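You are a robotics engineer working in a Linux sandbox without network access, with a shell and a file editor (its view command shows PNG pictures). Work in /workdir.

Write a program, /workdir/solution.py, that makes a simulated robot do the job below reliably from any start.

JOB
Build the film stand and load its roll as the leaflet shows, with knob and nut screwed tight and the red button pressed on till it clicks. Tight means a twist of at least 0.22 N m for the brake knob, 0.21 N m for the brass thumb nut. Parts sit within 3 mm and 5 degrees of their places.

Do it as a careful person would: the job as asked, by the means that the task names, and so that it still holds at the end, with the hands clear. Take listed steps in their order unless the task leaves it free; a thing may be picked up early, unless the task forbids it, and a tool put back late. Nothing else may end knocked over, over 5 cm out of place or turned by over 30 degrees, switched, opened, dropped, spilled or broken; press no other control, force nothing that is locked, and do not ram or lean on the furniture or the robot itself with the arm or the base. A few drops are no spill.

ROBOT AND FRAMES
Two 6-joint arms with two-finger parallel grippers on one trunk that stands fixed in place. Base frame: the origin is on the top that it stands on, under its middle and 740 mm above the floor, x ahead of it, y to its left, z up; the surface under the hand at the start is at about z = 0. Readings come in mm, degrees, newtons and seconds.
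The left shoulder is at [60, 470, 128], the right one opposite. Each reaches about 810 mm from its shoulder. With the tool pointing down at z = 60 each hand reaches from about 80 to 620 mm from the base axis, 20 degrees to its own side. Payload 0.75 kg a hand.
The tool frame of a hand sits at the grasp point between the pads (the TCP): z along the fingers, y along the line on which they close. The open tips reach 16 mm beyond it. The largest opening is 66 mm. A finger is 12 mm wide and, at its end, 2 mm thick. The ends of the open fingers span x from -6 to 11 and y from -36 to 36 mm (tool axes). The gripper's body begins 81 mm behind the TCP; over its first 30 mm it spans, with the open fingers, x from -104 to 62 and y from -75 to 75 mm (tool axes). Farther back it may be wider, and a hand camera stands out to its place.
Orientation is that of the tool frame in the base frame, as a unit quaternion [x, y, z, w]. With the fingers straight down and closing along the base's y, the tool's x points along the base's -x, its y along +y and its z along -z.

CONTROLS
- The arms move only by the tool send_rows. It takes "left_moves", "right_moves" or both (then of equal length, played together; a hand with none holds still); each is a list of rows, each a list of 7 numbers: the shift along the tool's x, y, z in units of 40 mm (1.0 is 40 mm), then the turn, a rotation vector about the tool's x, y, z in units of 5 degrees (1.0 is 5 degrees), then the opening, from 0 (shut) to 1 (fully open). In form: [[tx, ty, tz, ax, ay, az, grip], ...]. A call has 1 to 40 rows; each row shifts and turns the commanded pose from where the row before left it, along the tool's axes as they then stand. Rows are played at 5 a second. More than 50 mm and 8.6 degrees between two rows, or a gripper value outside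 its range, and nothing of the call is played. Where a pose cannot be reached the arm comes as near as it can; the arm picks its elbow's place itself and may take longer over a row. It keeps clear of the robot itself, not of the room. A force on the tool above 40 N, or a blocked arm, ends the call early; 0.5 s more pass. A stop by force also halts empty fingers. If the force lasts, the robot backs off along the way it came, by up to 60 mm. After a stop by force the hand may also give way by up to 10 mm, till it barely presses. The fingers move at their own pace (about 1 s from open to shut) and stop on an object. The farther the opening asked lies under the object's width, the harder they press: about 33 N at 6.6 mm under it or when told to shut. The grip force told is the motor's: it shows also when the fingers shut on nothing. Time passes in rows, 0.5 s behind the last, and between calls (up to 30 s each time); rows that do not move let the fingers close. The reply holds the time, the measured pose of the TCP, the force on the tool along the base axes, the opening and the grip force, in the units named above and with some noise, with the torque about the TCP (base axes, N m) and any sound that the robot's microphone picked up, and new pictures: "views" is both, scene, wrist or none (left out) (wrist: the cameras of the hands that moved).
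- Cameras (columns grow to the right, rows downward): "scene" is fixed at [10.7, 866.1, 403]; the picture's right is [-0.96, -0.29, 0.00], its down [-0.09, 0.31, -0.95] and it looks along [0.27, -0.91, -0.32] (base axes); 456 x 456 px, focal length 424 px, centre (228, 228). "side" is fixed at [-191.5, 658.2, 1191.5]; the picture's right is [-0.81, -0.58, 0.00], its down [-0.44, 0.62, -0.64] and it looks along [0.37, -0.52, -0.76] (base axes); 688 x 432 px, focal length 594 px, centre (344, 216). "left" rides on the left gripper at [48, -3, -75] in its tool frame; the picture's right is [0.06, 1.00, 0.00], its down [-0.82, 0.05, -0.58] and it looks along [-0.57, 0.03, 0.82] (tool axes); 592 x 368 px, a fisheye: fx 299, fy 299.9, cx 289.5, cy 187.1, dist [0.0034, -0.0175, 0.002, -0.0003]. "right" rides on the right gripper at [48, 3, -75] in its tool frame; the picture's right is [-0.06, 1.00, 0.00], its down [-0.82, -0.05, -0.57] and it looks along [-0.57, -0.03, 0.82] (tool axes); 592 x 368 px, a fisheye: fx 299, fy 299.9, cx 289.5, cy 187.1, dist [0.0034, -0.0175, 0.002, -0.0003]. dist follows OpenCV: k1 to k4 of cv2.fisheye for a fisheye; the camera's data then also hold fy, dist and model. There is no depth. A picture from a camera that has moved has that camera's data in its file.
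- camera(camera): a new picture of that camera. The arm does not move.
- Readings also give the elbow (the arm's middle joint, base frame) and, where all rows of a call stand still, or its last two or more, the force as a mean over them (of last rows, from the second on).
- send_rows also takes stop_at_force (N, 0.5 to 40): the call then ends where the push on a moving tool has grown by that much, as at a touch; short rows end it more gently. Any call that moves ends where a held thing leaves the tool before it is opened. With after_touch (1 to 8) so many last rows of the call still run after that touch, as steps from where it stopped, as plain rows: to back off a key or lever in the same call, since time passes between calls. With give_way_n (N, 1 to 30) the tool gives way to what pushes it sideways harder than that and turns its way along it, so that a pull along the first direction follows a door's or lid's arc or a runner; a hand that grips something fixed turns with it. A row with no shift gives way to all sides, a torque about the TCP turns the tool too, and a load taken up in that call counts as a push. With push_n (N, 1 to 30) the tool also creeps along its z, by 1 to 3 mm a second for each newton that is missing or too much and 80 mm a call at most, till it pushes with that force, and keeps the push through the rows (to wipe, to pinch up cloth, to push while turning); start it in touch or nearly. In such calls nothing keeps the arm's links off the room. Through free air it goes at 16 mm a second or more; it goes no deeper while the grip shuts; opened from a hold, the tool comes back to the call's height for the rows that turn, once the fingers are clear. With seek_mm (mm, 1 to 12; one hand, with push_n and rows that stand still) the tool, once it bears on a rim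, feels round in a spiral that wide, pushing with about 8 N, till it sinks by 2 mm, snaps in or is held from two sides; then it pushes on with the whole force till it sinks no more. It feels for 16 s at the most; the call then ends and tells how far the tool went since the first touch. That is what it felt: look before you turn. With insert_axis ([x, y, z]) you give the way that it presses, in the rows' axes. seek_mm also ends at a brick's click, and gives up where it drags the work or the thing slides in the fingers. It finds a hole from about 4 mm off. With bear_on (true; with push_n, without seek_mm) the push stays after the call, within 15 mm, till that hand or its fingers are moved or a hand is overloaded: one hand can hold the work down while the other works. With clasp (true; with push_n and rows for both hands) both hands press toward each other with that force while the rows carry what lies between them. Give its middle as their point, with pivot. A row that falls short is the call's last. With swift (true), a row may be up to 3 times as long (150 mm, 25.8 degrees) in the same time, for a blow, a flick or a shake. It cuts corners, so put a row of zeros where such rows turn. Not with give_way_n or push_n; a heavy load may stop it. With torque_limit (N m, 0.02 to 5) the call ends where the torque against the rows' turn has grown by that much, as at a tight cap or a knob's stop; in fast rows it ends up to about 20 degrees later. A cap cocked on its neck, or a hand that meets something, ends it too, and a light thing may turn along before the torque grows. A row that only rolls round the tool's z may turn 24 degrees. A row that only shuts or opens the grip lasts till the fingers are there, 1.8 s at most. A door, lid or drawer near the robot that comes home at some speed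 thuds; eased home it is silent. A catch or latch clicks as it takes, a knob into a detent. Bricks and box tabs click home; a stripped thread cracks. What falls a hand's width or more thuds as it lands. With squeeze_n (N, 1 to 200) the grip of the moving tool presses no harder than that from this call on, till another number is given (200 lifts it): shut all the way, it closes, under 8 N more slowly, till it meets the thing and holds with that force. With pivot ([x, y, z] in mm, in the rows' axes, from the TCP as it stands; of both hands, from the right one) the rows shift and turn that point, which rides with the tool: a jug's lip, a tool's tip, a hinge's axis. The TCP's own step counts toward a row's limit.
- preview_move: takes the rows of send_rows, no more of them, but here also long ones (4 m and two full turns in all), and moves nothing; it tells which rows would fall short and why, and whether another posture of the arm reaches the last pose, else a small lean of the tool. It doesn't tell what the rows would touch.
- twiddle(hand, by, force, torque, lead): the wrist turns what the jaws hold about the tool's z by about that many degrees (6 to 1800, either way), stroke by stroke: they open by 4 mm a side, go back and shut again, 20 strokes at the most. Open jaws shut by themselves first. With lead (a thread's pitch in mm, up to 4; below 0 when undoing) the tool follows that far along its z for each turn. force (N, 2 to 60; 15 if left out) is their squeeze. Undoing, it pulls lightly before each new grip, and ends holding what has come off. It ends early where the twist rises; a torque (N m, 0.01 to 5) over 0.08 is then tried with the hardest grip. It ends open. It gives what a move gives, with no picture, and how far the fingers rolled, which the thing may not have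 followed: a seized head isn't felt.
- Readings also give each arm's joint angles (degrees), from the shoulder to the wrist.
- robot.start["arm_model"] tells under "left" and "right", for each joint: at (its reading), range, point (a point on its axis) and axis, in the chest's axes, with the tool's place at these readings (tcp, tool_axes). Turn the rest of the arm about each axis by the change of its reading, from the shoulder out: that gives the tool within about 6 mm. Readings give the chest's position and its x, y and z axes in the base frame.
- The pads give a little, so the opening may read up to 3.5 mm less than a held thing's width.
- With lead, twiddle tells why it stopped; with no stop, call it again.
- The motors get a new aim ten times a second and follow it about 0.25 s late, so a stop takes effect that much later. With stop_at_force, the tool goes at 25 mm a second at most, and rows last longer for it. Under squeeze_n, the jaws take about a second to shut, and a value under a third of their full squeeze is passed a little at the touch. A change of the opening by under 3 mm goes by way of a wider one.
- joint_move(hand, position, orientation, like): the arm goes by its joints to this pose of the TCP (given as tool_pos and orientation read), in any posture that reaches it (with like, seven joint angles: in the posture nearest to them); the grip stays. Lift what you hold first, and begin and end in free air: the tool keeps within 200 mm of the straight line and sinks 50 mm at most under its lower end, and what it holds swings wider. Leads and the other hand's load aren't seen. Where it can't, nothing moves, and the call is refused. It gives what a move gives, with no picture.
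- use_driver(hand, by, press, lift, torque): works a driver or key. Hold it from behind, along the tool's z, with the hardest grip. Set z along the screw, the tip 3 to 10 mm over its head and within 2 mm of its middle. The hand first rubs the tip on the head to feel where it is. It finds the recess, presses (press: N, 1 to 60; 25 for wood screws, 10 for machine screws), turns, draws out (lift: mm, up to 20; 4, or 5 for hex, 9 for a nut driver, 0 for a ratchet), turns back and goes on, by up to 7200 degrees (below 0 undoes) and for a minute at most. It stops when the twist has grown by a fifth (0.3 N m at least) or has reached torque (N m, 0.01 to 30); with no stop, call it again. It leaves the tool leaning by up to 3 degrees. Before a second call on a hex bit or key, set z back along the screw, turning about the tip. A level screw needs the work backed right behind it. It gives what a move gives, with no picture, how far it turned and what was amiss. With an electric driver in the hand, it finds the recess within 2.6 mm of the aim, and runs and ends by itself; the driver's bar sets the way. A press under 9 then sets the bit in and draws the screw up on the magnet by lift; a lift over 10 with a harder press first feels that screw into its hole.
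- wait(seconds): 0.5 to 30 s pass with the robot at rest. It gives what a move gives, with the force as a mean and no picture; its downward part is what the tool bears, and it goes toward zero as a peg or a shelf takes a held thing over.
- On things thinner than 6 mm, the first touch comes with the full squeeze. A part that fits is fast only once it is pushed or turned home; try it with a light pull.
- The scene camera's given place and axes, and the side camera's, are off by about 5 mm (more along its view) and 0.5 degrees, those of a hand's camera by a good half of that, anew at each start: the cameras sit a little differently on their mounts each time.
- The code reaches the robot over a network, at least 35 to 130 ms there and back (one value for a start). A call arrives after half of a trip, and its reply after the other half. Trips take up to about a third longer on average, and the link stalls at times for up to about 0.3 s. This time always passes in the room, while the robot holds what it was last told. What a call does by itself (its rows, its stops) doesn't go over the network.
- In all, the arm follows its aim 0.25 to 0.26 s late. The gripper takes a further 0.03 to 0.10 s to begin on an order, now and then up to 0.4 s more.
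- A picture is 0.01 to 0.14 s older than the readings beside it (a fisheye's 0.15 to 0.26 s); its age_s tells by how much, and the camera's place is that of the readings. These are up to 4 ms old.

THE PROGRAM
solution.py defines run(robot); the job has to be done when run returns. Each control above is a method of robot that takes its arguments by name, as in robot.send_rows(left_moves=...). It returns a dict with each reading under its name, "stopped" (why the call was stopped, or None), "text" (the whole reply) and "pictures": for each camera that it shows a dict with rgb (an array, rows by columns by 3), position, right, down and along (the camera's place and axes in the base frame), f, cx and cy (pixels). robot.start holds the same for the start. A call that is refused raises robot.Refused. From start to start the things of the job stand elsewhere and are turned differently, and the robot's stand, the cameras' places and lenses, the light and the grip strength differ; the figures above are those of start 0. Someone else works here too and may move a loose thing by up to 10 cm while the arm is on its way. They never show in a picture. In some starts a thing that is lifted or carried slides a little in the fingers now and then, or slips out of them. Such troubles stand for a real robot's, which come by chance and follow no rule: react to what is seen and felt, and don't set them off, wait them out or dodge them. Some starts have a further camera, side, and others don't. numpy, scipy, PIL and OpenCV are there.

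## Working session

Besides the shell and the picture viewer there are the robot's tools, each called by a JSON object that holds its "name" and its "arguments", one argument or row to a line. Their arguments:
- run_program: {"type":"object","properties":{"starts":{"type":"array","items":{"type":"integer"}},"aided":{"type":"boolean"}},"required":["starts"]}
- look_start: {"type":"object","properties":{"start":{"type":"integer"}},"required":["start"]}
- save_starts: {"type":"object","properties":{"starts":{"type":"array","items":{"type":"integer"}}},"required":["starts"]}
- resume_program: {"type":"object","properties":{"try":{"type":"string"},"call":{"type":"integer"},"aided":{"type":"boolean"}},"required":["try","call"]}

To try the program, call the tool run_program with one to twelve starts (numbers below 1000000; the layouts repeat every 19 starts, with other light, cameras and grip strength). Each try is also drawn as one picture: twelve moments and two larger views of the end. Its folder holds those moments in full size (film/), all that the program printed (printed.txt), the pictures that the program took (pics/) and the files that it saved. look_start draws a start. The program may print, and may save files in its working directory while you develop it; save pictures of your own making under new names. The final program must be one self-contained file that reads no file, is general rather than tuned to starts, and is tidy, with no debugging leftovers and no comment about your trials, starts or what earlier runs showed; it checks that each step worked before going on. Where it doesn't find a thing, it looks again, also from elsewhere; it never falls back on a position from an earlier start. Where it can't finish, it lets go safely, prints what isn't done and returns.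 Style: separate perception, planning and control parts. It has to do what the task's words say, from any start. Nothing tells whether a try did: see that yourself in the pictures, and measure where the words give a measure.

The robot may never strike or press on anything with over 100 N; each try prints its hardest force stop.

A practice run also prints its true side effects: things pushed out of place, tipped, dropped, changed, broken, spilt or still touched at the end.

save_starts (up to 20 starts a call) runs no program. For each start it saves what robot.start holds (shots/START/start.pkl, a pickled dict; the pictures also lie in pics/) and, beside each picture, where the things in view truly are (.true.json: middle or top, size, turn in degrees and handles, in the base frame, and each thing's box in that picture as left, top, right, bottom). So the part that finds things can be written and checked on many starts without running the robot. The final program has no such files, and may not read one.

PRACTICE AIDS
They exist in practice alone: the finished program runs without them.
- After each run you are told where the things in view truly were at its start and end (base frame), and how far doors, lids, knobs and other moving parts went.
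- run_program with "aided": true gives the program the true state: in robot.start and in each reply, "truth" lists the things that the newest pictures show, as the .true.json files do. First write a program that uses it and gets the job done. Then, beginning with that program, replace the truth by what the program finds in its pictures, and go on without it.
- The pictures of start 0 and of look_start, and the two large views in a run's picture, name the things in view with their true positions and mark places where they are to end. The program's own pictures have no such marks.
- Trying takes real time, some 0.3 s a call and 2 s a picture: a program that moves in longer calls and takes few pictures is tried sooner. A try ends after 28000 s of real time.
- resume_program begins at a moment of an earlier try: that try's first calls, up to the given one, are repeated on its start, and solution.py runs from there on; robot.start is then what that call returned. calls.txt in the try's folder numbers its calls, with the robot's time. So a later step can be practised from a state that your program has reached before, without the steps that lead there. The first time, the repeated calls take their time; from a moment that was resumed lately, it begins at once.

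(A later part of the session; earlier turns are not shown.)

{"name": "run_program", "arguments": {
  "starts": [62,63,64,65,66,67,68,69,70,71,72,73]
}}

```text
start 62: the program ran to its end; ended at 971 s after 554 calls; force stops 0; side effects: none; picture: runs/041_start62/film.png
truly, at the start (base frame, mm): brake disc middle [353.0, 235.0, 16.0], turned 178.0 degrees; lower core plug middle [230.0, 267.0, 24.0], turned -29.0 degrees; bundling film roll middle [216.0, -283.0, 52.0], turned 156.0 degrees; upper core plug middle [509.0, -261.0, 13.0], turned -139.0 degrees; collar middle [325.0, -326.0, 20.0], turned -118.0 degrees; guide roller middle [410.0, 356.0, 44.0], turned 24.0 degrees; bridge bar middle [204.0, 83.0, 17.0], turned -23.0 degrees; brake knob middle [387.0, 137.0, 23.0], turned -72.0 degrees; brass thumb nut middle [243.0, -212.0, 20.0], turned 165.0 degrees; film catch button middle [209.0, -60.0, 21.0], turned -167.0 degrees; film stand base middle [353.0, 0.0, 82.0], turned -90.0 degrees; film stand board middle [333.0, 0.0, 13.0], turned -90.0 degrees; film stand leaflet middle [598.0, 17.0, 133.0], turned -89.0 degrees
truly, at the end (base frame, mm): brake disc middle [353.0, 39.0, 30.0], turned 167.0 degrees; lower core plug middle [353.0, 39.0, 45.0], turned -43.0 degrees; bundling film roll middle [353.0, 39.0, 82.0], turned 126.0 degrees; upper core plug middle [353.0, 40.0, 119.0], turned -138.0 degrees; collar middle [353.0, -40.0, 34.0], turned -87.0 degrees; guide roller middle [353.0, -40.0, 86.0], turned -53.0 degrees; bridge bar middle [352.0, 1.0, 137.0], turned -90.0 degrees; brake knob middle [353.0, 40.0, 153.0], turned -166.0 degrees; brass thumb nut middle [353.0, -40.0, 150.0], turned 166.0 degrees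; film catch button middle [313.0, -75.0, 61.0], turned 162.0 degrees; folded teal t-shirt middle [220.0, 770.0, 31.0], turned -89.0 degrees
bridge bar: it has slipped out of the fingers
brake knob: tightened with a twist of 0.31 N m
brass thumb nut: tightened with a twist of 0.29 N m
The film stand is built and loaded.

start 63: the program ran to its end; ended at 947 s after 531 calls; force stops 0; side effects: none; picture: runs/041_start63/film.png
truly, at the start (base frame, mm): brake disc middle [240.0, 273.0, 16.0], turned 66.0 degrees; lower core plug middle [430.0, 281.0, 24.0], turned -63.0 degrees; bundling film roll middle [143.0, -93.0, 52.0], turned -7.0 degrees; upper core plug middle [111.0, -327.0, 13.0], turned 154.0 degrees; collar middle [120.0, -219.0, 8.0], turned -151.0 degrees; guide roller middle [150.0, 276.0, 56.0], turned -14.0 degrees; bridge bar middle [126.0, 69.0, 16.0], turned -151.0 degrees; brake knob middle [301.0, 352.0, 11.0], turned -86.0 degrees; brass thumb nut middle [405.0, -96.0, 20.0], turned 155.0 degrees; film catch button middle [166.0, 209.0, 21.0], turned 76.0 degrees; film stand base middle [303.0, 0.0, 82.0], turned -90.0 degrees; film stand board middle [283.0, 0.0, 13.0], turned -90.0 degrees; film stand leaflet middle [551.0, -14.0, 133.0], turned -90.0 degrees
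truly, at the end (base frame, mm): brake disc middle [303.0, 40.0, 30.0], turned 23.0 degrees; lower core plug middle [303.0, 40.0, 45.0], turned -90.0 degrees; bundling film roll middle [302.0, 40.0, 82.0], turned 8.0 degrees; upper core plug middle [302.0, 40.0, 119.0], turned 37.0 degrees; collar middle [303.0, -39.0, 34.0], turned -108.0 degrees; guide roller middle [302.0, -40.0, 86.0], turned 1.0 degrees; bridge bar middle [302.0, 1.0, 137.0], turned -90.0 degrees; brake knob middle [303.0, 40.0, 153.0], turned 7.0 degrees; brass thumb nut middle [303.0, -40.0, 150.0], turned 139.0 degrees; film catch button middle [263.0, -75.0, 61.0], turned 91.0 degrees; folded teal t-shirt middle [170.0, 770.0, 31.0], turned -89.0 degrees; folded teal t-shirt middle [173.0, 774.0, 10.0], turned -91.0 degrees
brake knob: tightened with a twist of 0.30 N m
brass thumb nut: tightened with a twist of 0.34 N m
The film stand is built and loaded.

start 64: the program ran to its end; ended at 941 s after 510 calls; force stops 0; side effects: none; picture: runs/041_start64/film.png
truly, at the start (base frame, mm): brake disc middle [261.0, -147.0, 16.0], turned -109.0 degrees; lower core plug middle [542.0, 316.0, 21.0], turned -58.0 degrees; bundling film roll middle [452.0, -153.0, 52.0], turned 85.0 degrees; upper core plug middle [264.0, -30.0, 25.0], turned 52.0 degrees; collar middle [236.0, -231.0, 20.0], turned -141.0 degrees; guide roller middle [315.0, 119.0, 56.0], turned -99.0 degrees; bridge bar middle [459.0, -289.0, 17.0], turned 137.0 degrees; brake knob middle [399.0, 343.0, 13.0], turned 138.0 degrees; brass thumb nut middle [265.0, -362.0, 8.0], turned -45.0 degrees; film catch button middle [271.0, 108.0, 21.0], turned -13.0 degrees; folded teal t-shirt middle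 [270.0, 770.0, 31.0], turned -89.0 degrees; folded teal t-shirt middle [273.0, 774.0, 10.0], turned -91.0 degrees
truly, at the end (base frame, mm): brake disc middle [402.0, 41.0, 30.0], turned -98.0 degrees; lower core plug middle [403.0, 40.0, 45.0], turned -105.0 degrees; bundling film roll middle [402.0, 40.0, 82.0], turned 26.0 degrees; upper core plug middle [402.0, 40.0, 119.0], turned 83.0 degrees; collar middle [403.0, -40.0, 34.0], turned -122.0 degrees; guide roller middle [402.0, -40.0, 86.0], turned -114.0 degrees; bridge bar middle [402.0, 1.0, 137.0], turned -90.0 degrees; brake knob middle [403.0, 40.0, 153.0], turned -90.0 degrees; brass thumb nut middle [403.0, -40.0, 150.0], turned -104.0 degrees; film catch button middle [363.0, -75.0, 61.0], turned -27.0 degrees
brake knob: tightened with a twist of 0.30 N m
brass thumb nut: tightened with a twist of 0.28 N m
The film stand is built and loaded.

start 65: the program ran to its end; ended at 1020 s after 543 calls; force stops 0; side effects: none; picture: runs/041_start65/film.png
truly, at the start (base frame, mm): brake disc middle [155.0, -91.0, 4.0], turned 92.0 degrees; lower core plug middle [377.0, 369.0, 12.0], turned -95.0 degrees; bundling film roll middle [238.0, -175.0, 52.0], turned -71.0 degrees; upper core plug middle [285.0, -272.0, 25.0], turned 106.0 degrees; collar middle [141.0, -191.0, 8.0], turned 2.0 degrees; guide roller middle [377.0, 166.0, 56.0], turned -64.0 degrees; bridge bar middle [171.0, 157.0, 14.0], turned 117.0 degrees; brake knob middle [193.0, 293.0, 23.0], turned -34.0 degrees; brass thumb nut middle [172.0, 15.0, 10.0], turned 165.0 degrees; film catch button middle [442.0, -31.0, 21.0], turned -61.0 degrees; film stand base middle [353.0, 0.0, 82.0], turned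 -90.0 degrees; film stand board middle [333.0, 0.0, 13.0], turned -90.0 degrees; film stand leaflet middle [593.0, 0.0, 133.0], turned -90.0 degrees
truly, at the end (base frame, mm): brake disc middle [352.0, 41.0, 30.0], turned 64.0 degrees; lower core plug middle [352.0, 40.0, 45.0], turned -137.0 degrees; bundling film roll middle [352.0, 40.0, 82.0], turned -85.0 degrees; upper core plug middle [352.0, 40.0, 119.0], turned 76.0 degrees; collar middle [352.0, -39.0, 34.0], turned 34.0 degrees; guide roller middle [352.0, -39.0, 86.0], turned -64.0 degrees; bridge bar middle [352.0, 0.0, 137.0], turned 91.0 degrees; brake knob middle [352.0, 40.0, 153.0], turned -172.0 degrees; brass thumb nut middle [353.0, -40.0, 150.0], turned -132.0 degrees; film catch button middle [313.0, -75.0, 61.0], turned -73.0 degrees; folded teal t-shirt middle [220.0, 770.0, 31.0], turned -89.0 degrees; folded teal t-shirt middle [223.0, 774.0, 10.0], turned -91.0 degrees
brake knob: tightened with a twist of 0.31 N m
brass thumb nut: tightened with a twist of 0.29 N m
The film stand is built and loaded.

start 66: the program ran to its end; ended at 950 s after 538 calls; force stops 0; side effects: none; picture: runs/041_start66/film.png
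truly, at the start (base frame, mm): brake disc middle [220.0, 46.0, 16.0], turned -71.0 degrees; lower core plug middle [247.0, 342.0, 20.0], turned -128.0 degrees; bundling film roll middle [448.0, -247.0, 52.0], turned -77.0 degrees; upper core plug middle [361.0, -319.0, 25.0], turned 22.0 degrees; collar middle [442.0, -36.0, 20.0], turned 154.0 degrees; guide roller middle [141.0, 83.0, 44.0], turned 99.0 degrees; bridge bar middle [186.0, -98.0, 17.0], turned -17.0 degrees; brake knob middle [223.0, 244.0, 23.0], turned 99.0 degrees; brass thumb nut middle [205.0, -321.0, 20.0], turned -109.0 degrees; film catch button middle [273.0, 158.0, 21.0], turned -17.0 degrees; film stand base middle [353.0, 0.0, 82.0], turned -90.0 degrees; film stand board middle [333.0, 0.0, 13.0], turned -90.0 degrees; film stand leaflet middle [593.0, 0.0, 133.0], turned -90.0 degrees
truly, at the end (base frame, mm): brake disc middle [353.0, 40.0, 30.0], turned -93.0 degrees; lower core plug middle [352.0, 41.0, 45.0], turned -99.0 degrees; bundling film roll middle [353.0, 40.0, 82.0], turned -60.0 degrees; upper core plug middle [352.0, 40.0, 119.0], turned 11.0 degrees; collar middle [352.0, -39.0, 34.0], turned 127.0 degrees; guide roller middle [352.0, -39.0, 86.0], turned 70.0 degrees; bridge bar middle [352.0, 1.0, 137.0], turned -90.0 degrees; brake knob middle [353.0, 41.0, 153.0], turned -12.0 degrees; brass thumb nut middle [353.0, -39.0, 150.0], turned -76.0 degrees; film catch button middle [313.0, -75.0, 61.0], turned -77.0 degrees
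brake knob: tightened with a twist of 0.29 N m
brass thumb nut: tightened with a twist of 0.36 N m
The film stand is built and loaded.

start 67: the program ran to its end; ended at 967 s after 535 calls; force stops 0; side effects: none; picture: runs/041_start67/film.png
truly, at the start (base frame, mm): brake disc middle [226.0, -82.0, 16.0], turned -36.0 degrees; lower core plug middle [173.0, 94.0, 21.0], turned 50.0 degrees; bundling film roll middle [515.0, -295.0, 46.0], turned -103.0 degrees; upper core plug middle [160.0, -238.0, 13.0], turned -164.0 degrees; collar middle [308.0, -273.0, 20.0], turned -19.0 degrees; guide roller middle [458.0, -64.0, 56.0], turned -30.0 degrees; bridge bar middle [218.0, -342.0, 13.0], turned -170.0 degrees; brake knob middle [369.0, 351.0, 14.0], turned 121.0 degrees; brass thumb nut middle [320.0, -133.0, 20.0], turned 97.0 degrees; film catch button middle [356.0, 239.0, 21.0], turned -13.0 degrees; folded teal t-shirt middle [220.0, 770.0, 31.0], turned -89.0 degrees; folded teal t-shirt middle [223.0, 774.0, 10.0], turned -91.0 degrees
truly, at the end (base frame, mm): brake disc middle [354.0, 41.0, 30.0], turned -15.0 degrees; lower core plug middle [353.0, 42.0, 45.0], turned -133.0 degrees; bundling film roll middle [354.0, 42.0, 82.0], turned -42.0 degrees; upper core plug middle [353.0, 42.0, 119.0], turned 136.0 degrees; collar middle [355.0, -38.0, 34.0], turned -5.0 degrees; guide roller middle [355.0, -38.0, 86.0], turned -28.0 degrees; bridge bar middle [355.0, 2.0, 137.0], turned -89.0 degrees; brake knob middle [354.0, 41.0, 153.0], turned 164.0 degrees; brass thumb nut middle [355.0, -38.0, 150.0], turned 20.0 degrees; film catch button middle [315.0, -74.0, 61.0], turned -162.0 degrees; folded teal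 t-shirt middle [220.0, 770.0, 31.0], turned -89.0 degrees; folded teal t-shirt middle [223.0, 774.0, 10.0], turned -91.0 degrees
brake knob: tightened with a twist of 0.49 N m
brass thumb nut: tightened with a twist of 0.37 N m
The film stand is built and loaded.

start 68: the program ran to its end; ended at 1128 s after 603 calls; force stops 0; side effects: none; picture: runs/041_start68/film.png
truly, at the start (base frame, mm): brake disc middle [104.0, 85.0, 4.0], turned 53.0 degrees; lower core plug middle [155.0, 305.0, 24.0], turned 82.0 degrees; bundling film roll middle [283.0, -403.0, 28.0], turned -8.0 degrees; upper core plug middle [159.0, -288.0, 25.0], turned -138.0 degrees; collar middle [410.0, -198.0, 20.0], turned 25.0 degrees; guide roller middle [396.0, 51.0, 56.0], turned 24.0 degrees; bridge bar middle [123.0, -100.0, 14.0], turned 109.0 degrees; brake knob middle [255.0, 297.0, 23.0], turned -56.0 degrees; brass thumb nut middle [357.0, -132.0, 20.0], turned -109.0 degrees; film catch button middle [217.0, 185.0, 21.0], turned -109.0 degrees; film stand base middle [303.0, 0.0, 82.0], turned -90.0 degrees; film stand board middle [283.0, 0.0, 13.0], turned -90.0 degrees; film stand leaflet middle [545.0, 17.0, 133.0], turned -90.0 degrees
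truly, at the end (base frame, mm): brake disc middle [303.0, 41.0, 30.0], turned -30.0 degrees; lower core plug middle [303.0, 40.0, 45.0], turned 81.0 degrees; bundling film roll middle [303.0, 40.0, 82.0], turned -145.0 degrees; upper core plug middle [303.0, 40.0, 119.0], turned 146.0 degrees; collar middle [303.0, -40.0, 34.0], turned -8.0 degrees; guide roller middle [303.0, -40.0, 86.0], turned 68.0 degrees; bridge bar middle [303.0, 0.0, 137.0], turned 91.0 degrees; brake knob middle [303.0, 40.0, 153.0], turned 179.0 degrees; brass thumb nut middle [303.0, -40.0, 150.0], turned 14.0 degrees; film catch button middle [263.0, -74.0, 61.0], turned -169.0 degrees; folded teal t-shirt middle [170.0, 770.0, 31.0], turned -89.0 degrees; folded teal t-shirt middle [173.0, 774.0, 10.0], turned -91.0 degrees
brake knob: tightened with a twist of 0.36 N m
brass thumb nut: tightened with a twist of 0.35 N m
The film stand is built and loaded.

start 69: the program ran to its end; ended at 991 s after 534 calls; force stops 0; side effects: none; picture: runs/041_start69/film.png
truly, at the start (base frame, mm): brake disc middle [522.0, 327.0, 16.0], turned 121.0 degrees; lower core plug middle [478.0, 241.0, 24.0], turned 127.0 degrees; bundling film roll middle [489.0, -194.0, 52.0], turned 111.0 degrees; upper core plug middle [275.0, -149.0, 25.0], turned -20.0 degrees; collar middle [289.0, -326.0, 20.0], turned 97.0 degrees; guide roller middle [168.0, 27.0, 14.0], turned 88.0 degrees; bridge bar middle [137.0, -49.0, 5.0], turned 9.0 degrees; brake knob middle [351.0, 309.0, 23.0], turned 152.0 degrees; brass thumb nut middle [386.0, -329.0, 20.0], turned 65.0 degrees; film catch button middle [269.0, 296.0, 21.0], turned -62.0 degrees; film stand base middle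 [403.0, 0.0, 82.0], turned -90.0 degrees; film stand board middle [383.0, 0.0, 13.0], turned -90.0 degrees; film stand leaflet middle [647.0, 0.0, 133.0], turned -90.0 degrees
truly, at the end (base frame, mm): brake disc middle [402.0, 40.0, 30.0], turned 14.0 degrees; lower core plug middle [402.0, 40.0, 45.0], turned 114.0 degrees; bundling film roll middle [403.0, 40.0, 82.0], turned 125.0 degrees; upper core plug middle [402.0, 40.0, 119.0], turned 16.0 degrees; collar middle [402.0, -39.0, 34.0], turned 167.0 degrees; guide roller middle [402.0, -39.0, 86.0], turned -74.0 degrees; bridge bar middle [402.0, 0.0, 137.0], turned 91.0 degrees; brake knob middle [402.0, 40.0, 153.0], turned 3.0 degrees; brass thumb nut middle [402.0, -40.0, 150.0], turned 58.0 degrees; film catch button middle [362.0, -75.0, 61.0], turned 148.0 degrees; folded teal t-shirt middle [270.0, 770.0, 31.0], turned -89.0 degrees; folded teal t-shirt middle [273.0, 774.0, 10.0], turned -91.0 degrees
brake knob: tightened with a twist of 0.31 N m
brass thumb nut: tightened with a twist of 0.48 N m
The film stand is built and loaded.

start 70: the program ran to its end; ended at 1062 s after 557 calls; force stops 0; side effects: none; picture: runs/041_start70/film.png
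truly, at the start (base frame, mm): brake disc middle [151.0, -109.0, 4.0], turned -15.0 degrees; lower core plug middle [369.0, 169.0, 24.0], turned 53.0 degrees; bundling film roll middle [201.0, -273.0, 40.0], turned -99.0 degrees; upper core plug middle [249.0, -358.0, 13.0], turned -177.0 degrees; collar middle [307.0, -207.0, 20.0], turned 108.0 degrees; guide roller middle [622.0, 386.0, 14.0], turned -6.0 degrees; bridge bar middle [255.0, 160.0, 17.0], turned -19.0 degrees; brake knob middle [218.0, 213.0, 18.0], turned -78.0 degrees; brass thumb nut middle [490.0, -188.0, 20.0], turned -1.0 degrees; film catch button middle [489.0, -81.0, 21.0], turned -16.0 degrees; film stand base middle [403.0, 0.0, 82.0], turned -90.0 degrees; film stand board middle [383.0, 0.0, 13.0], turned -90.0 degrees; film stand leaflet middle [646.0, -13.0, 133.0], turned -90.0 degrees
truly, at the end (base frame, mm): brake disc middle [402.0, 41.0, 30.0], turned 15.0 degrees; lower core plug middle [402.0, 42.0, 45.0], turned 54.0 degrees; bundling film roll middle [402.0, 42.0, 82.0], turned 15.0 degrees; upper core plug middle [402.0, 42.0, 119.0], turned -72.0 degrees; collar middle [401.0, -38.0, 34.0], turned 118.0 degrees; guide roller middle [401.0, -38.0, 86.0], turned -170.0 degrees; bridge bar middle [401.0, 2.0, 137.0], turned -90.0 degrees; brake knob middle [402.0, 42.0, 153.0], turned -166.0 degrees; brass thumb nut middle [401.0, -38.0, 150.0], turned -10.0 degrees; film catch button middle [360.0, -73.0, 61.0], turned -74.0 degrees; folded teal t-shirt middle [270.0, 770.0, 31.0], turned -89.0 degrees; folded teal t-shirt middle [273.0, 774.0, 10.0], turned -91.0 degrees
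upper core plug: it has slipped out of the fingers
brake knob: tightened with a twist of 0.31 N m
brass thumb nut: tightened with a twist of 0.29 N m
The film stand is built and loaded.

start 71: the program ran to its end; ended at 931 s after 522 calls; force stops 0; side effects: none; picture: runs/041_start71/film.png
truly, at the start (base frame, mm): brake disc middle [159.0, -8.0, 4.0], turned 79.0 degrees; lower core plug middle [161.0, 205.0, 18.0], turned 14.0 degrees; bundling film roll middle [320.0, -279.0, 52.0], turned 125.0 degrees; upper core plug middle [164.0, -121.0, 13.0], turned -63.0 degrees; collar middle [285.0, -349.0, 8.0], turned 90.0 degrees; guide roller middle [302.0, -155.0, 56.0], turned 74.0 degrees; bridge bar middle [157.0, 94.0, 13.0], turned -160.0 degrees; brake knob middle [207.0, 297.0, 23.0], turned 59.0 degrees; brass thumb nut middle [418.0, -146.0, 20.0], turned -45.0 degrees; film catch button middle [447.0, 197.0, 21.0], turned -118.0 degrees; film stand base middle [353.0, 0.0, 82.0], turned -90.0 degrees; film stand board middle [333.0, 0.0, 13.0], turned -90.0 degrees; film stand leaflet middle [597.0, 33.0, 133.0], turned -90.0 degrees
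truly, at the end (base frame, mm): brake disc middle [352.0, 40.0, 30.0], turned 34.0 degrees; lower core plug middle [352.0, 40.0, 45.0], turned 136.0 degrees; bundling film roll middle [352.0, 40.0, 82.0], turned -175.0 degrees; upper core plug middle [352.0, 40.0, 119.0], turned -44.0 degrees; collar middle [352.0, -40.0, 34.0], turned 59.0 degrees; guide roller middle [353.0, -40.0, 86.0], turned 119.0 degrees; bridge bar middle [352.0, 1.0, 137.0], turned -90.0 degrees; brake knob middle [353.0, 40.0, 153.0], turned -46.0 degrees; brass thumb nut middle [353.0, -40.0, 150.0], turned -29.0 degrees; film catch button middle [313.0, -75.0, 61.0], turned -130.0 degrees
brake knob: tightened with a twist of 0.31 N m
brass thumb nut: tightened with a twist of 0.42 N m
The film stand is built and loaded.

start 72: the program ran to its end; ended at 914 s after 525 calls; force stops 0; side effects: none; picture: runs/041_start72/film.png
truly, at the start (base frame, mm): brake disc middle [425.0, 346.0, 11.0], turned 51.0 degrees; lower core plug middle [151.0, 121.0, 12.0], turned 142.0 degrees; bundling film roll middle [364.0, -358.0, 46.0], turned 121.0 degrees; upper core plug middle [222.0, -199.0, 25.0], turned 13.0 degrees; collar middle [187.0, -280.0, 20.0], turned -175.0 degrees; guide roller middle [429.0, 203.0, 56.0], turned -151.0 degrees; bridge bar middle [184.0, -91.0, 17.0], turned 36.0 degrees; brake knob middle [262.0, 243.0, 23.0], turned -38.0 degrees; brass thumb nut middle [448.0, -116.0, 20.0], turned 152.0 degrees; film catch button middle [186.0, -22.0, 21.0], turned -4.0 degrees; film stand base middle [353.0, 0.0, 82.0], turned -90.0 degrees; film stand board middle [333.0, 0.0, 13.0], turned -90.0 degrees; film stand leaflet middle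 [595.0, 12.0, 133.0], turned -90.0 degrees
truly, at the end (base frame, mm): brake disc middle [352.0, 39.0, 30.0], turned -99.0 degrees; lower core plug middle [353.0, 39.0, 45.0], turned 158.0 degrees; bundling film roll middle [352.0, 40.0, 82.0], turned -89.0 degrees; upper core plug middle [352.0, 39.0, 119.0], turned -33.0 degrees; collar middle [353.0, -40.0, 34.0], turned -171.0 degrees; guide roller middle [353.0, -40.0, 86.0], turned -151.0 degrees; bridge bar middle [352.0, -1.0, 137.0], turned 90.0 degrees; brake knob middle [353.0, 40.0, 153.0], turned -176.0 degrees; brass thumb nut middle [352.0, -40.0, 150.0], turned 149.0 degrees; film catch button middle [312.0, -75.0, 61.0], turned -34.0 degrees; folded teal t-shirt middle [220.0, 770.0, 31.0], turned -89.0 degrees; folded teal t-shirt middle [223.0, 774.0, 10.0], turned -91.0 degrees
brake knob: tightened with a twist of 0.37 N m
brass thumb nut: tightened with a twist of 0.40 N m
The film stand is built and loaded.

start 73: the program ran to its end; ended at 1222 s after 587 calls; force stops 0; side effects: none; picture: runs/041_start73/film.png
truly, at the start (base frame, mm): brake disc middle [139.0, -53.0, 4.0], turned 105.0 degrees; lower core plug middle [138.0, 132.0, 12.0], turned -86.0 degrees; bundling film roll middle [458.0, -274.0, 52.0], turned 131.0 degrees; upper core plug middle [339.0, -302.0, 25.0], turned -178.0 degrees; collar middle [170.0, -330.0, 8.0], turned -177.0 degrees; guide roller middle [457.0, -24.0, 56.0], turned 83.0 degrees; bridge bar middle [250.0, 283.0, 17.0], turned -87.0 degrees; brake knob middle [316.0, 268.0, 23.0], turned 46.0 degrees; brass thumb nut middle [344.0, -150.0, 20.0], turned -109.0 degrees; film catch button middle [408.0, 354.0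, 9.0], turned -166.0 degrees; film stand base middle [353.0, 0.0, 82.0], turned -90.0 degrees; film stand board middle [333.0, 0.0, 13.0], turned -90.0 degrees; film stand leaflet middle [593.0, 0.0, 133.0], turned -90.0 degrees
truly, at the end (base frame, mm): brake disc middle [353.0, 39.0, 30.0], turned 151.0 degrees; lower core plug middle [353.0, 40.0, 45.0], turned -60.0 degrees; bundling film roll middle [353.0, 40.0, 82.0], turned 144.0 degrees; upper core plug middle [353.0, 39.0, 119.0], turned 130.0 degrees; collar middle [353.0, -41.0, 34.0], turned 87.0 degrees; guide roller middle [352.0, -41.0, 86.0], turned 67.0 degrees; bridge bar middle [353.0, -1.0, 137.0], turned -89.0 degrees; brake knob middle [353.0, 40.0, 153.0], turned -126.0 degrees; brass thumb nut middle [353.0, -40.0, 150.0], turned -33.0 degrees; film catch button middle [313.0, -75.0, 61.0], turned 89.0 degrees; folded teal t-shirt middle [220.0, 770.0, 31.0], turned -89.0 degrees; folded teal t-shirt middle [223.0, 774.0, 10.0], turned -91.0 degrees
upper core plug: it has slipped out of the fingers
brake knob: tightened with a twist of 0.29 N m
brass thumb nut: tightened with a twist of 0.41 N m
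The film stand is built and loaded.
```

```bash
cd /workdir; cat tmp/z1.py; python3 tmp/z1.py 041; ls runs/041_start62; for s in 62 63 64 65 66 67 68 69 70 71 72 73; do echo $s $(grep -ci click runs/041_start$s/calls.txt); done; head -c 1500 runs/041_start62/calls.txt; tail -5 runs/041_start62/calls.txt
```

```text
import glob,sys
from PIL import Image, ImageDraw
run=sys.argv[1]
ims=[]
for d in sorted(glob.glob(f'runs/{run}_start*')):
    p=sorted(glob.glob(d+'/pics/*.png'))[-1]
    im=Image.open(p).convert('RGB').resize((444,276)); ImageDraw.Draw(im).text((5,5),d+' '+p.split('/')[-1],fill='yellow'); ims.append(im)
W=Image.new('RGB',(444*3,276*((len(ims)+2)//3)))
for i,im in enumerate(ims): W.paste(im,(444*(i%3),276*(i//3)))
W.save('tmp/ends.png')
ims=[]
for d in sorted(glob.glob(f'runs/{run}_start*')):
    p=sorted(glob.glob(d+'/film/*.png'))[-1]
    im=Image.open(p).convert('RGB').resize((340,340)); ImageDraw.Draw(im).text((5,5),d,fill='yellow'); ims.append(im)
W=Image.new('RGB',(340*4,340*((len(ims)+3)//4)))
for i,im in enumerate(ims): W.paste(im,(340*(i%4),340*(i//4)))
W.save('tmp/ends2.png')
calls.txt
film
film.png
pics
printed.txt
solution.py
62 0
63 0
64 0
65 0
66 0
67 0
68 0
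69 0
70 0
71 0
72 0
73 0
1 0.8 s joint_move
2 3.4 s send_rows
3 4.2 s joint_move
4 7.1 s send_rows
5 8.2 s wait
6 8.2 s camera
7 10.8 s send_rows
8 11.9 s wait
9 11.9 s camera
10 14.1 s send_rows
11 15.2 s wait
12 15.2 s camera
13 17.2 s send_rows
14 18.3 s wait
15 18.3 s camera
16 20.3 s send_rows
17 21.4 s wait
18 21.4 s camera
19 24.4 s send_rows
20 28.2 s send_rows
21 29.3 s wait
22 29.3 s camera
23 31.9 s send_rows
24 33.0 s wait
25 33.0 s camera
26 35.2 s send_rows
27 36.3 s wait
28 36.3 s camera
29 38.3 s send_rows
30 39.4 s wait
31 39.4 s camera
32 41.4 s send_rows
33 42.5 s wait
34 42.5 s camera
35 75.5 s send_rows
36 79.0 s send_rows
37 80.0 s wait
38 80.1 s camera
39 81.6 s send_rows
40 83.0 s send_rows
41 84.3 s send_rows
42 85.9 s send_rows
43 87.7 s send_rows
44 91.1 s send_rows
45 92.2 s wait
46 92.3 s camera
47 93.9 s send_rows
48 96.0 s send_rows
49 99.4 s send_rows
50 100.2 s joint_move
51 101.5 s send_rows
52 104.1 s send_rows
53 105.2 s wait
54 105.2 s camera
55 114.7 s send_rows
56 117.5 s send_rows
57 118.6 s wait
58 118.6 s camera
59 120.2 s send_rows
60 121.5 s send_rows
61 122.9 s send_rows
62 124.4 s send_rows
63 126.0 s send_rows
64 130.1 s send_rows
65 131.2 s wait
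66 131.2 s camera
67 132.8 s send_rows
68 134.4 s send_rows
69 136.0 s send_rows
70 137.6 s send_rows
71 138.7 s send_rows
72 140.3 s send_rows
73 141.9 s send_rows
74 143.4 s send_rows
75 145.6 s send_rows
76 148.4 s send_rows
77 149.2 s joint_move
78 150.5 s send_rows
79 153.1 s send_rows
80 154.1 s wait
81 15550 964.1 s send_rows
551 965.5 s send_rows
552 966.6 s wait
553 966.6 s camera
554 971.2 s send_rows
```

View /workdir/tmp/ends2.png

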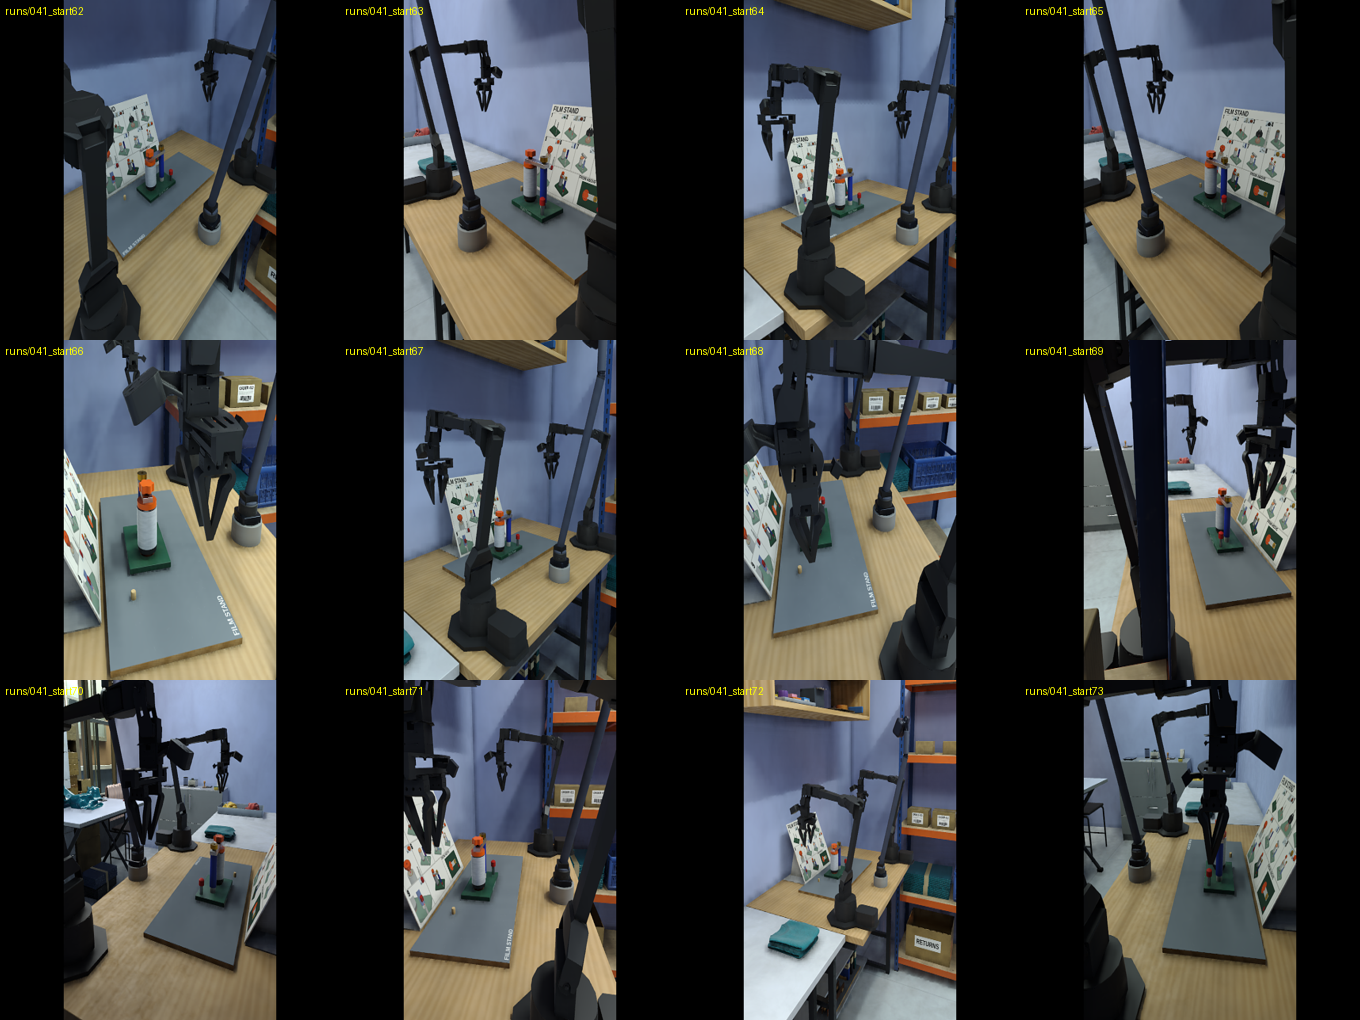

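View /workdir/runs/041_start62/film.png

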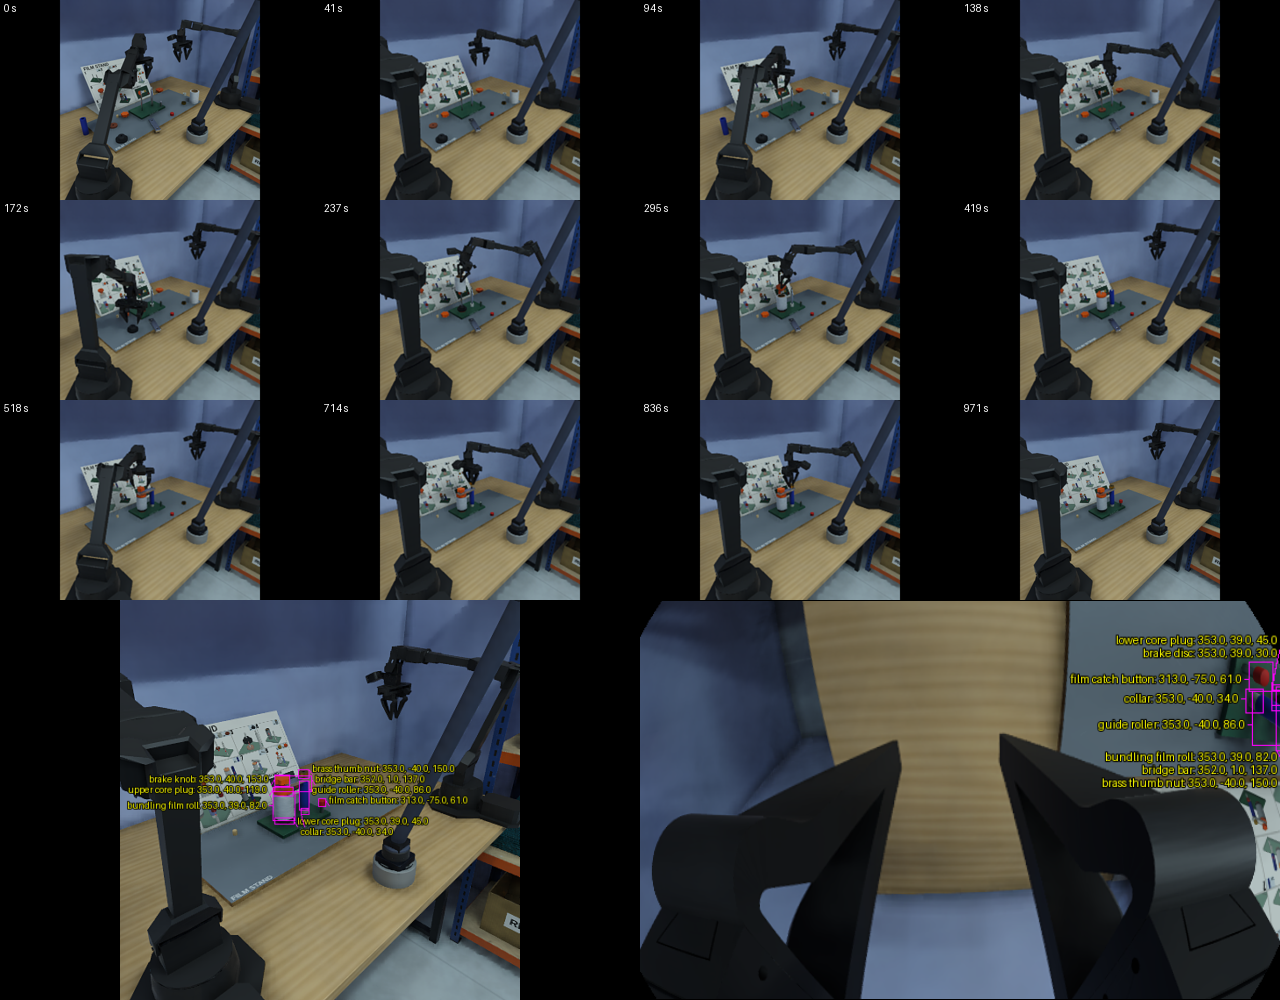

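```bash
cd /workdir; cat dev/harness.py; ls dev; cat dev/x_drop.py; cat dev/none.py
```

```text
import pickle,io,time,traceback,os,zlib
np.set_printoptions(precision=1,suppress=True,linewidth=190)
TN={'film roll':'bundling film roll','red button':'film catch button'}
def tname(p): return TN.get(p.name,p.name)
LOG=open('trace.txt','w')
def say(*a): print(*a,file=LOG,flush=True)
class Spy:
    def __init__(s,robot): s._r=robot;s.start=robot.start;s.Refused=robot.Refused;s.n=0;s.truth={};s.f=open('log.pkl','wb');s.put('start',{},robot.start)
    def put(s,*e): pickle.dump(e,s.f);s.f.flush()
    def __getattr__(s,name):
        def f(**kw):
            r=getattr(s._r,name)(**kw);s.n+=1;s.put(name,kw,r)
            for t in r.get('truth') or []: s.truth[t['name']]=t
            if r.get('stopped') or r.get('heard'): say('   [%d %s stopped: %s heard: %s]'%(s.n,name,r['stopped'],r.get('heard')))
            return r
        return f
class P_(pickle.Pickler):
    def persistent_id(s,o):
        if isinstance(o,Part): return ('part',o.name)
        if isinstance(o,Spy): return ('robot',)
        if isinstance(o,type) and globals().get(o.__name__) is o and o.__module__==Part.__module__: return ('cls',o.__name__)
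    def reducer_override(s,o):
        if not isinstance(o,type) and type(o).__module__==Part.__module__ and not isinstance(o,(Part,Spy)) and hasattr(o,'__dict__'):
            import copyreg
            return (copyreg._reconstructor,(type(o),object,None),{k:v for k,v in o.__dict__.items() if k!='_free_round'})
        return NotImplemented
class U_(pickle.Unpickler):
    def persistent_load(s,k):
        return {'part':lambda:next(p for p in PARTS if p.name==k[1]),'robot':lambda:s.robot,'cls':lambda:globals()[k[1]]}[k[0]]()
def checkpoint(job,tag=''):
    n=job.link.robot.n;b=io.BytesIO();keep=[(c.lens,c.lens.sight) for c in job.vision.cameras.values()]
    for l,_ in keep: l.sight=None
    P_(b).dump(job);open('cp_%d.z'%n,'wb').write(zlib.compress(b.getvalue(),1))
    for l,v in keep: l.sight=v
    say('CP',n,tag,'t',job.link.reading['clock'],'cpu %.0f'%time.process_time(),time.strftime('%H:%M:%S'))
def restore(spy,run,n):
    u=U_(io.BytesIO(zlib.decompress(open('/workdir/runs/%s/cp_%d.z'%(run,n),'rb').read())));u.robot=spy;job=u.load();spy.n=n
    if 'clock' in spy.start: job.link.reading=spy.start
    JOB[0]=job;return job
def truth_of(part):
    t=JOB[0].link.robot.truth.get(tname(part));return t and (t['centre'],t['tilt'],t['yaw'])
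def note(r): return [l for l in r['text'].splitlines() if not l.startswith(('left','right','chest','clock'))]
JOB=[None]
def N(): return 'n%d'%JOB[0].link.robot.n if JOB[0] else ''
def trace(cls,name,show,before=None):
    raw=cls[name] if isinstance(cls,dict) else cls.__dict__[name];f=raw.__func__ if isinstance(raw,staticmethod) else raw
    def g(*a,**k):
        if before: before(*a,**k)
        r=f(*a,**k);t=show(r,*a,**k) if show else None
        if t is not None: say('  ',name,N(),t)
        return r
    if isinstance(cls,dict): cls[name]=g
    else: setattr(cls,name,staticmethod(g) if isinstance(raw,staticmethod) else g)
def off(hand): return hand.held[:3,3]-apply(JOB[0].scene.stand,hand.load.part.place)
def F(hand): return np.array(hand.link.reading[hand.side+'_wrist_force'])
def where_(p,sc): return '%s %s t%.0f'%(p.name,p.middle(sc.loose[p]),angle_between(sc.loose[p][:3,2],UP)) if p in sc.loose else p.name+' MISSING'
def hold_(l): return 'b%.0f h%.0f'%(np.degrees(np.arctan2(l.pose[0,2],-l.pose[2,2])),apply(invert(l.pose),PAD_MIDDLE)[2])
trace(Job,'__init__',None,lambda s,r:JOB.__setitem__(0,s))
trace(Hand,'settle',lambda r,s,*a,**k:'miss %s'%r)
trace(Hand,'seek',lambda r,s,*a,**k:'%s %s'%(off(s),note(r)[:1]))
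trace(Hand,'twist_on',lambda r,s,a:'%.2f q6 %.0f w %.1f at %s Fz %.0f'%(r,s.joints[5],s.width,s.tool[:3,3]-JOB[0].scene.stand[:3,3],F(s)[2]))
trace(Job,'get_past',lambda r,h,g,z:'%s off %s fit %.1f F %s'%(r,off(h),z,F(h)))
trace(Job,'set_on',lambda r,s,h,g,t:'%s off %s tilt %.1f F %s'%(r,off(h),angle_between(h.held[:3,2],UP),F(h)))
trace(Hand,'bear_down',lambda r,s,f:None if f==12 else '%d z %.1f F %s'%(f,s.tool[2,3],F(s)))
trace(Handler,'release',None,lambda h:say('   release',N(),off(h),F(h)))
trace(Handler,'grip',lambda r,s,p:'w %.1f/%.1f miss %s'%(r.width,p.load.width,r.tool[:3,3]-p.tool[:3,3]))
trace(Handler,'close_in',lambda r,s,p,plan:'%s %s true %s'%('ok' if r else 'REPLAN',where_(p,s.scene),truth_of(p)),lambda s,p,plan:say('   plan',plan.side,hold_(plan.load),'c%.1f'%plan.cost,'' if plan.stopover is None else 'STOP %s'%plan.stopover[:3,3]))
trace(globals(),'fit_load',lambda r,l,v,t,sc:'%.2f %s moved %s true %s'%(r[1],hold_(r[0]),difference(l.pose,r[0].pose),truth_of(l.part)))
trace(globals(),'find_on_rod',lambda r,p,v,sc:'%s true %s'%(None if r is None else r[[0,1,2,5]],truth_of(p)))
trace(globals(),'find_pushed_stand',lambda r,v,sc,h:None if r is None else 'STAND MOVED %s'%difference(sc.board,r))
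trace(Hand,'set_opening',lambda r,s,o:'w %.1f at %s'%(s.width,s.tool[:3,3]-JOB[0].scene.stand[:3,3]) if o==0 and s.tool[2,3]>150 else None)
trace(globals(),'find_parts',lambda r,ps,v,sc:'; '.join(where_(p,sc) for p in ps))
for step_ in ('advance','move_aside'): trace(Job,step_,None,lambda s,p,step_=step_:checkpoint(s,step_+' '+p.name))
trace(Job,'recover',None,lambda s:say('RECOVER',N(),traceback.format_exc().splitlines()[-1]))
real_run=run
def run(robot):
    spy=Spy(robot)
    try: experiment(spy) if 'experiment' in globals() else real_run(spy)
    except Exception: print(traceback.format_exc()[-1200:]);say(traceback.format_exc())
    import resource;say('END',N(),'cpu %.0f'%time.process_time(),'MB',resource.getrusage(0).ru_maxrss//1024,time.strftime('%H:%M:%S'))
cam.py
ds.py
e1.py
e2.py
e3.py
e4.py
e5.py
exp_common.py
fit0.py
fromrun.py
harness.py
harvest.py
kin.py
layouts.py
lib.py
none.py
off.py
x_drop.py
x_knob.py
x_lean.py
x_slide.py
# practice only: let go of parts in mid-carry, to exercise the recovery
import random
def experiment(spy):
    rnd=random.Random(int(abs(spy.start['left_tool_pos'][0])*1000+abs(spy.start['right_tool_pos'][1])*10))
    chosen=set(rnd.sample(range(10),3))|{rnd.choice((7,8,9))}
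    todo={PARTS[k] for k in chosen}
    say('DROPS',[p.name for p in todo])
    travel=Hand.travel
    def dropping(s,route):
        if s.load and s.load.part in todo:
            todo.discard(s.load.part)
            corners=[s.joints,*route]
            fine=np.concatenate([np.linspace(a,b,30) for a,b in zip(corners,corners[1:])])
            k=rnd.randrange(1,len(fine)-1)
            travel(s,[fine[j] for j in range(29,k,30)]+[fine[k]])
            say('DROP',N(),s.load.part.name,s.held[:3,3]-JOB[0].scene.stand[:3,3])
            side=s.side+'_moves'
            spy.send_rows(**{side:[[0,0,0,0,0,0,min(1,(s.load.width+6)/66)]]*3})
            s.link.call('send_rows',**{side:[[0,0,0,0,0,0,0]]*6})
        travel(s,route)
    Hand.travel=dropping
    real_run(spy)
```

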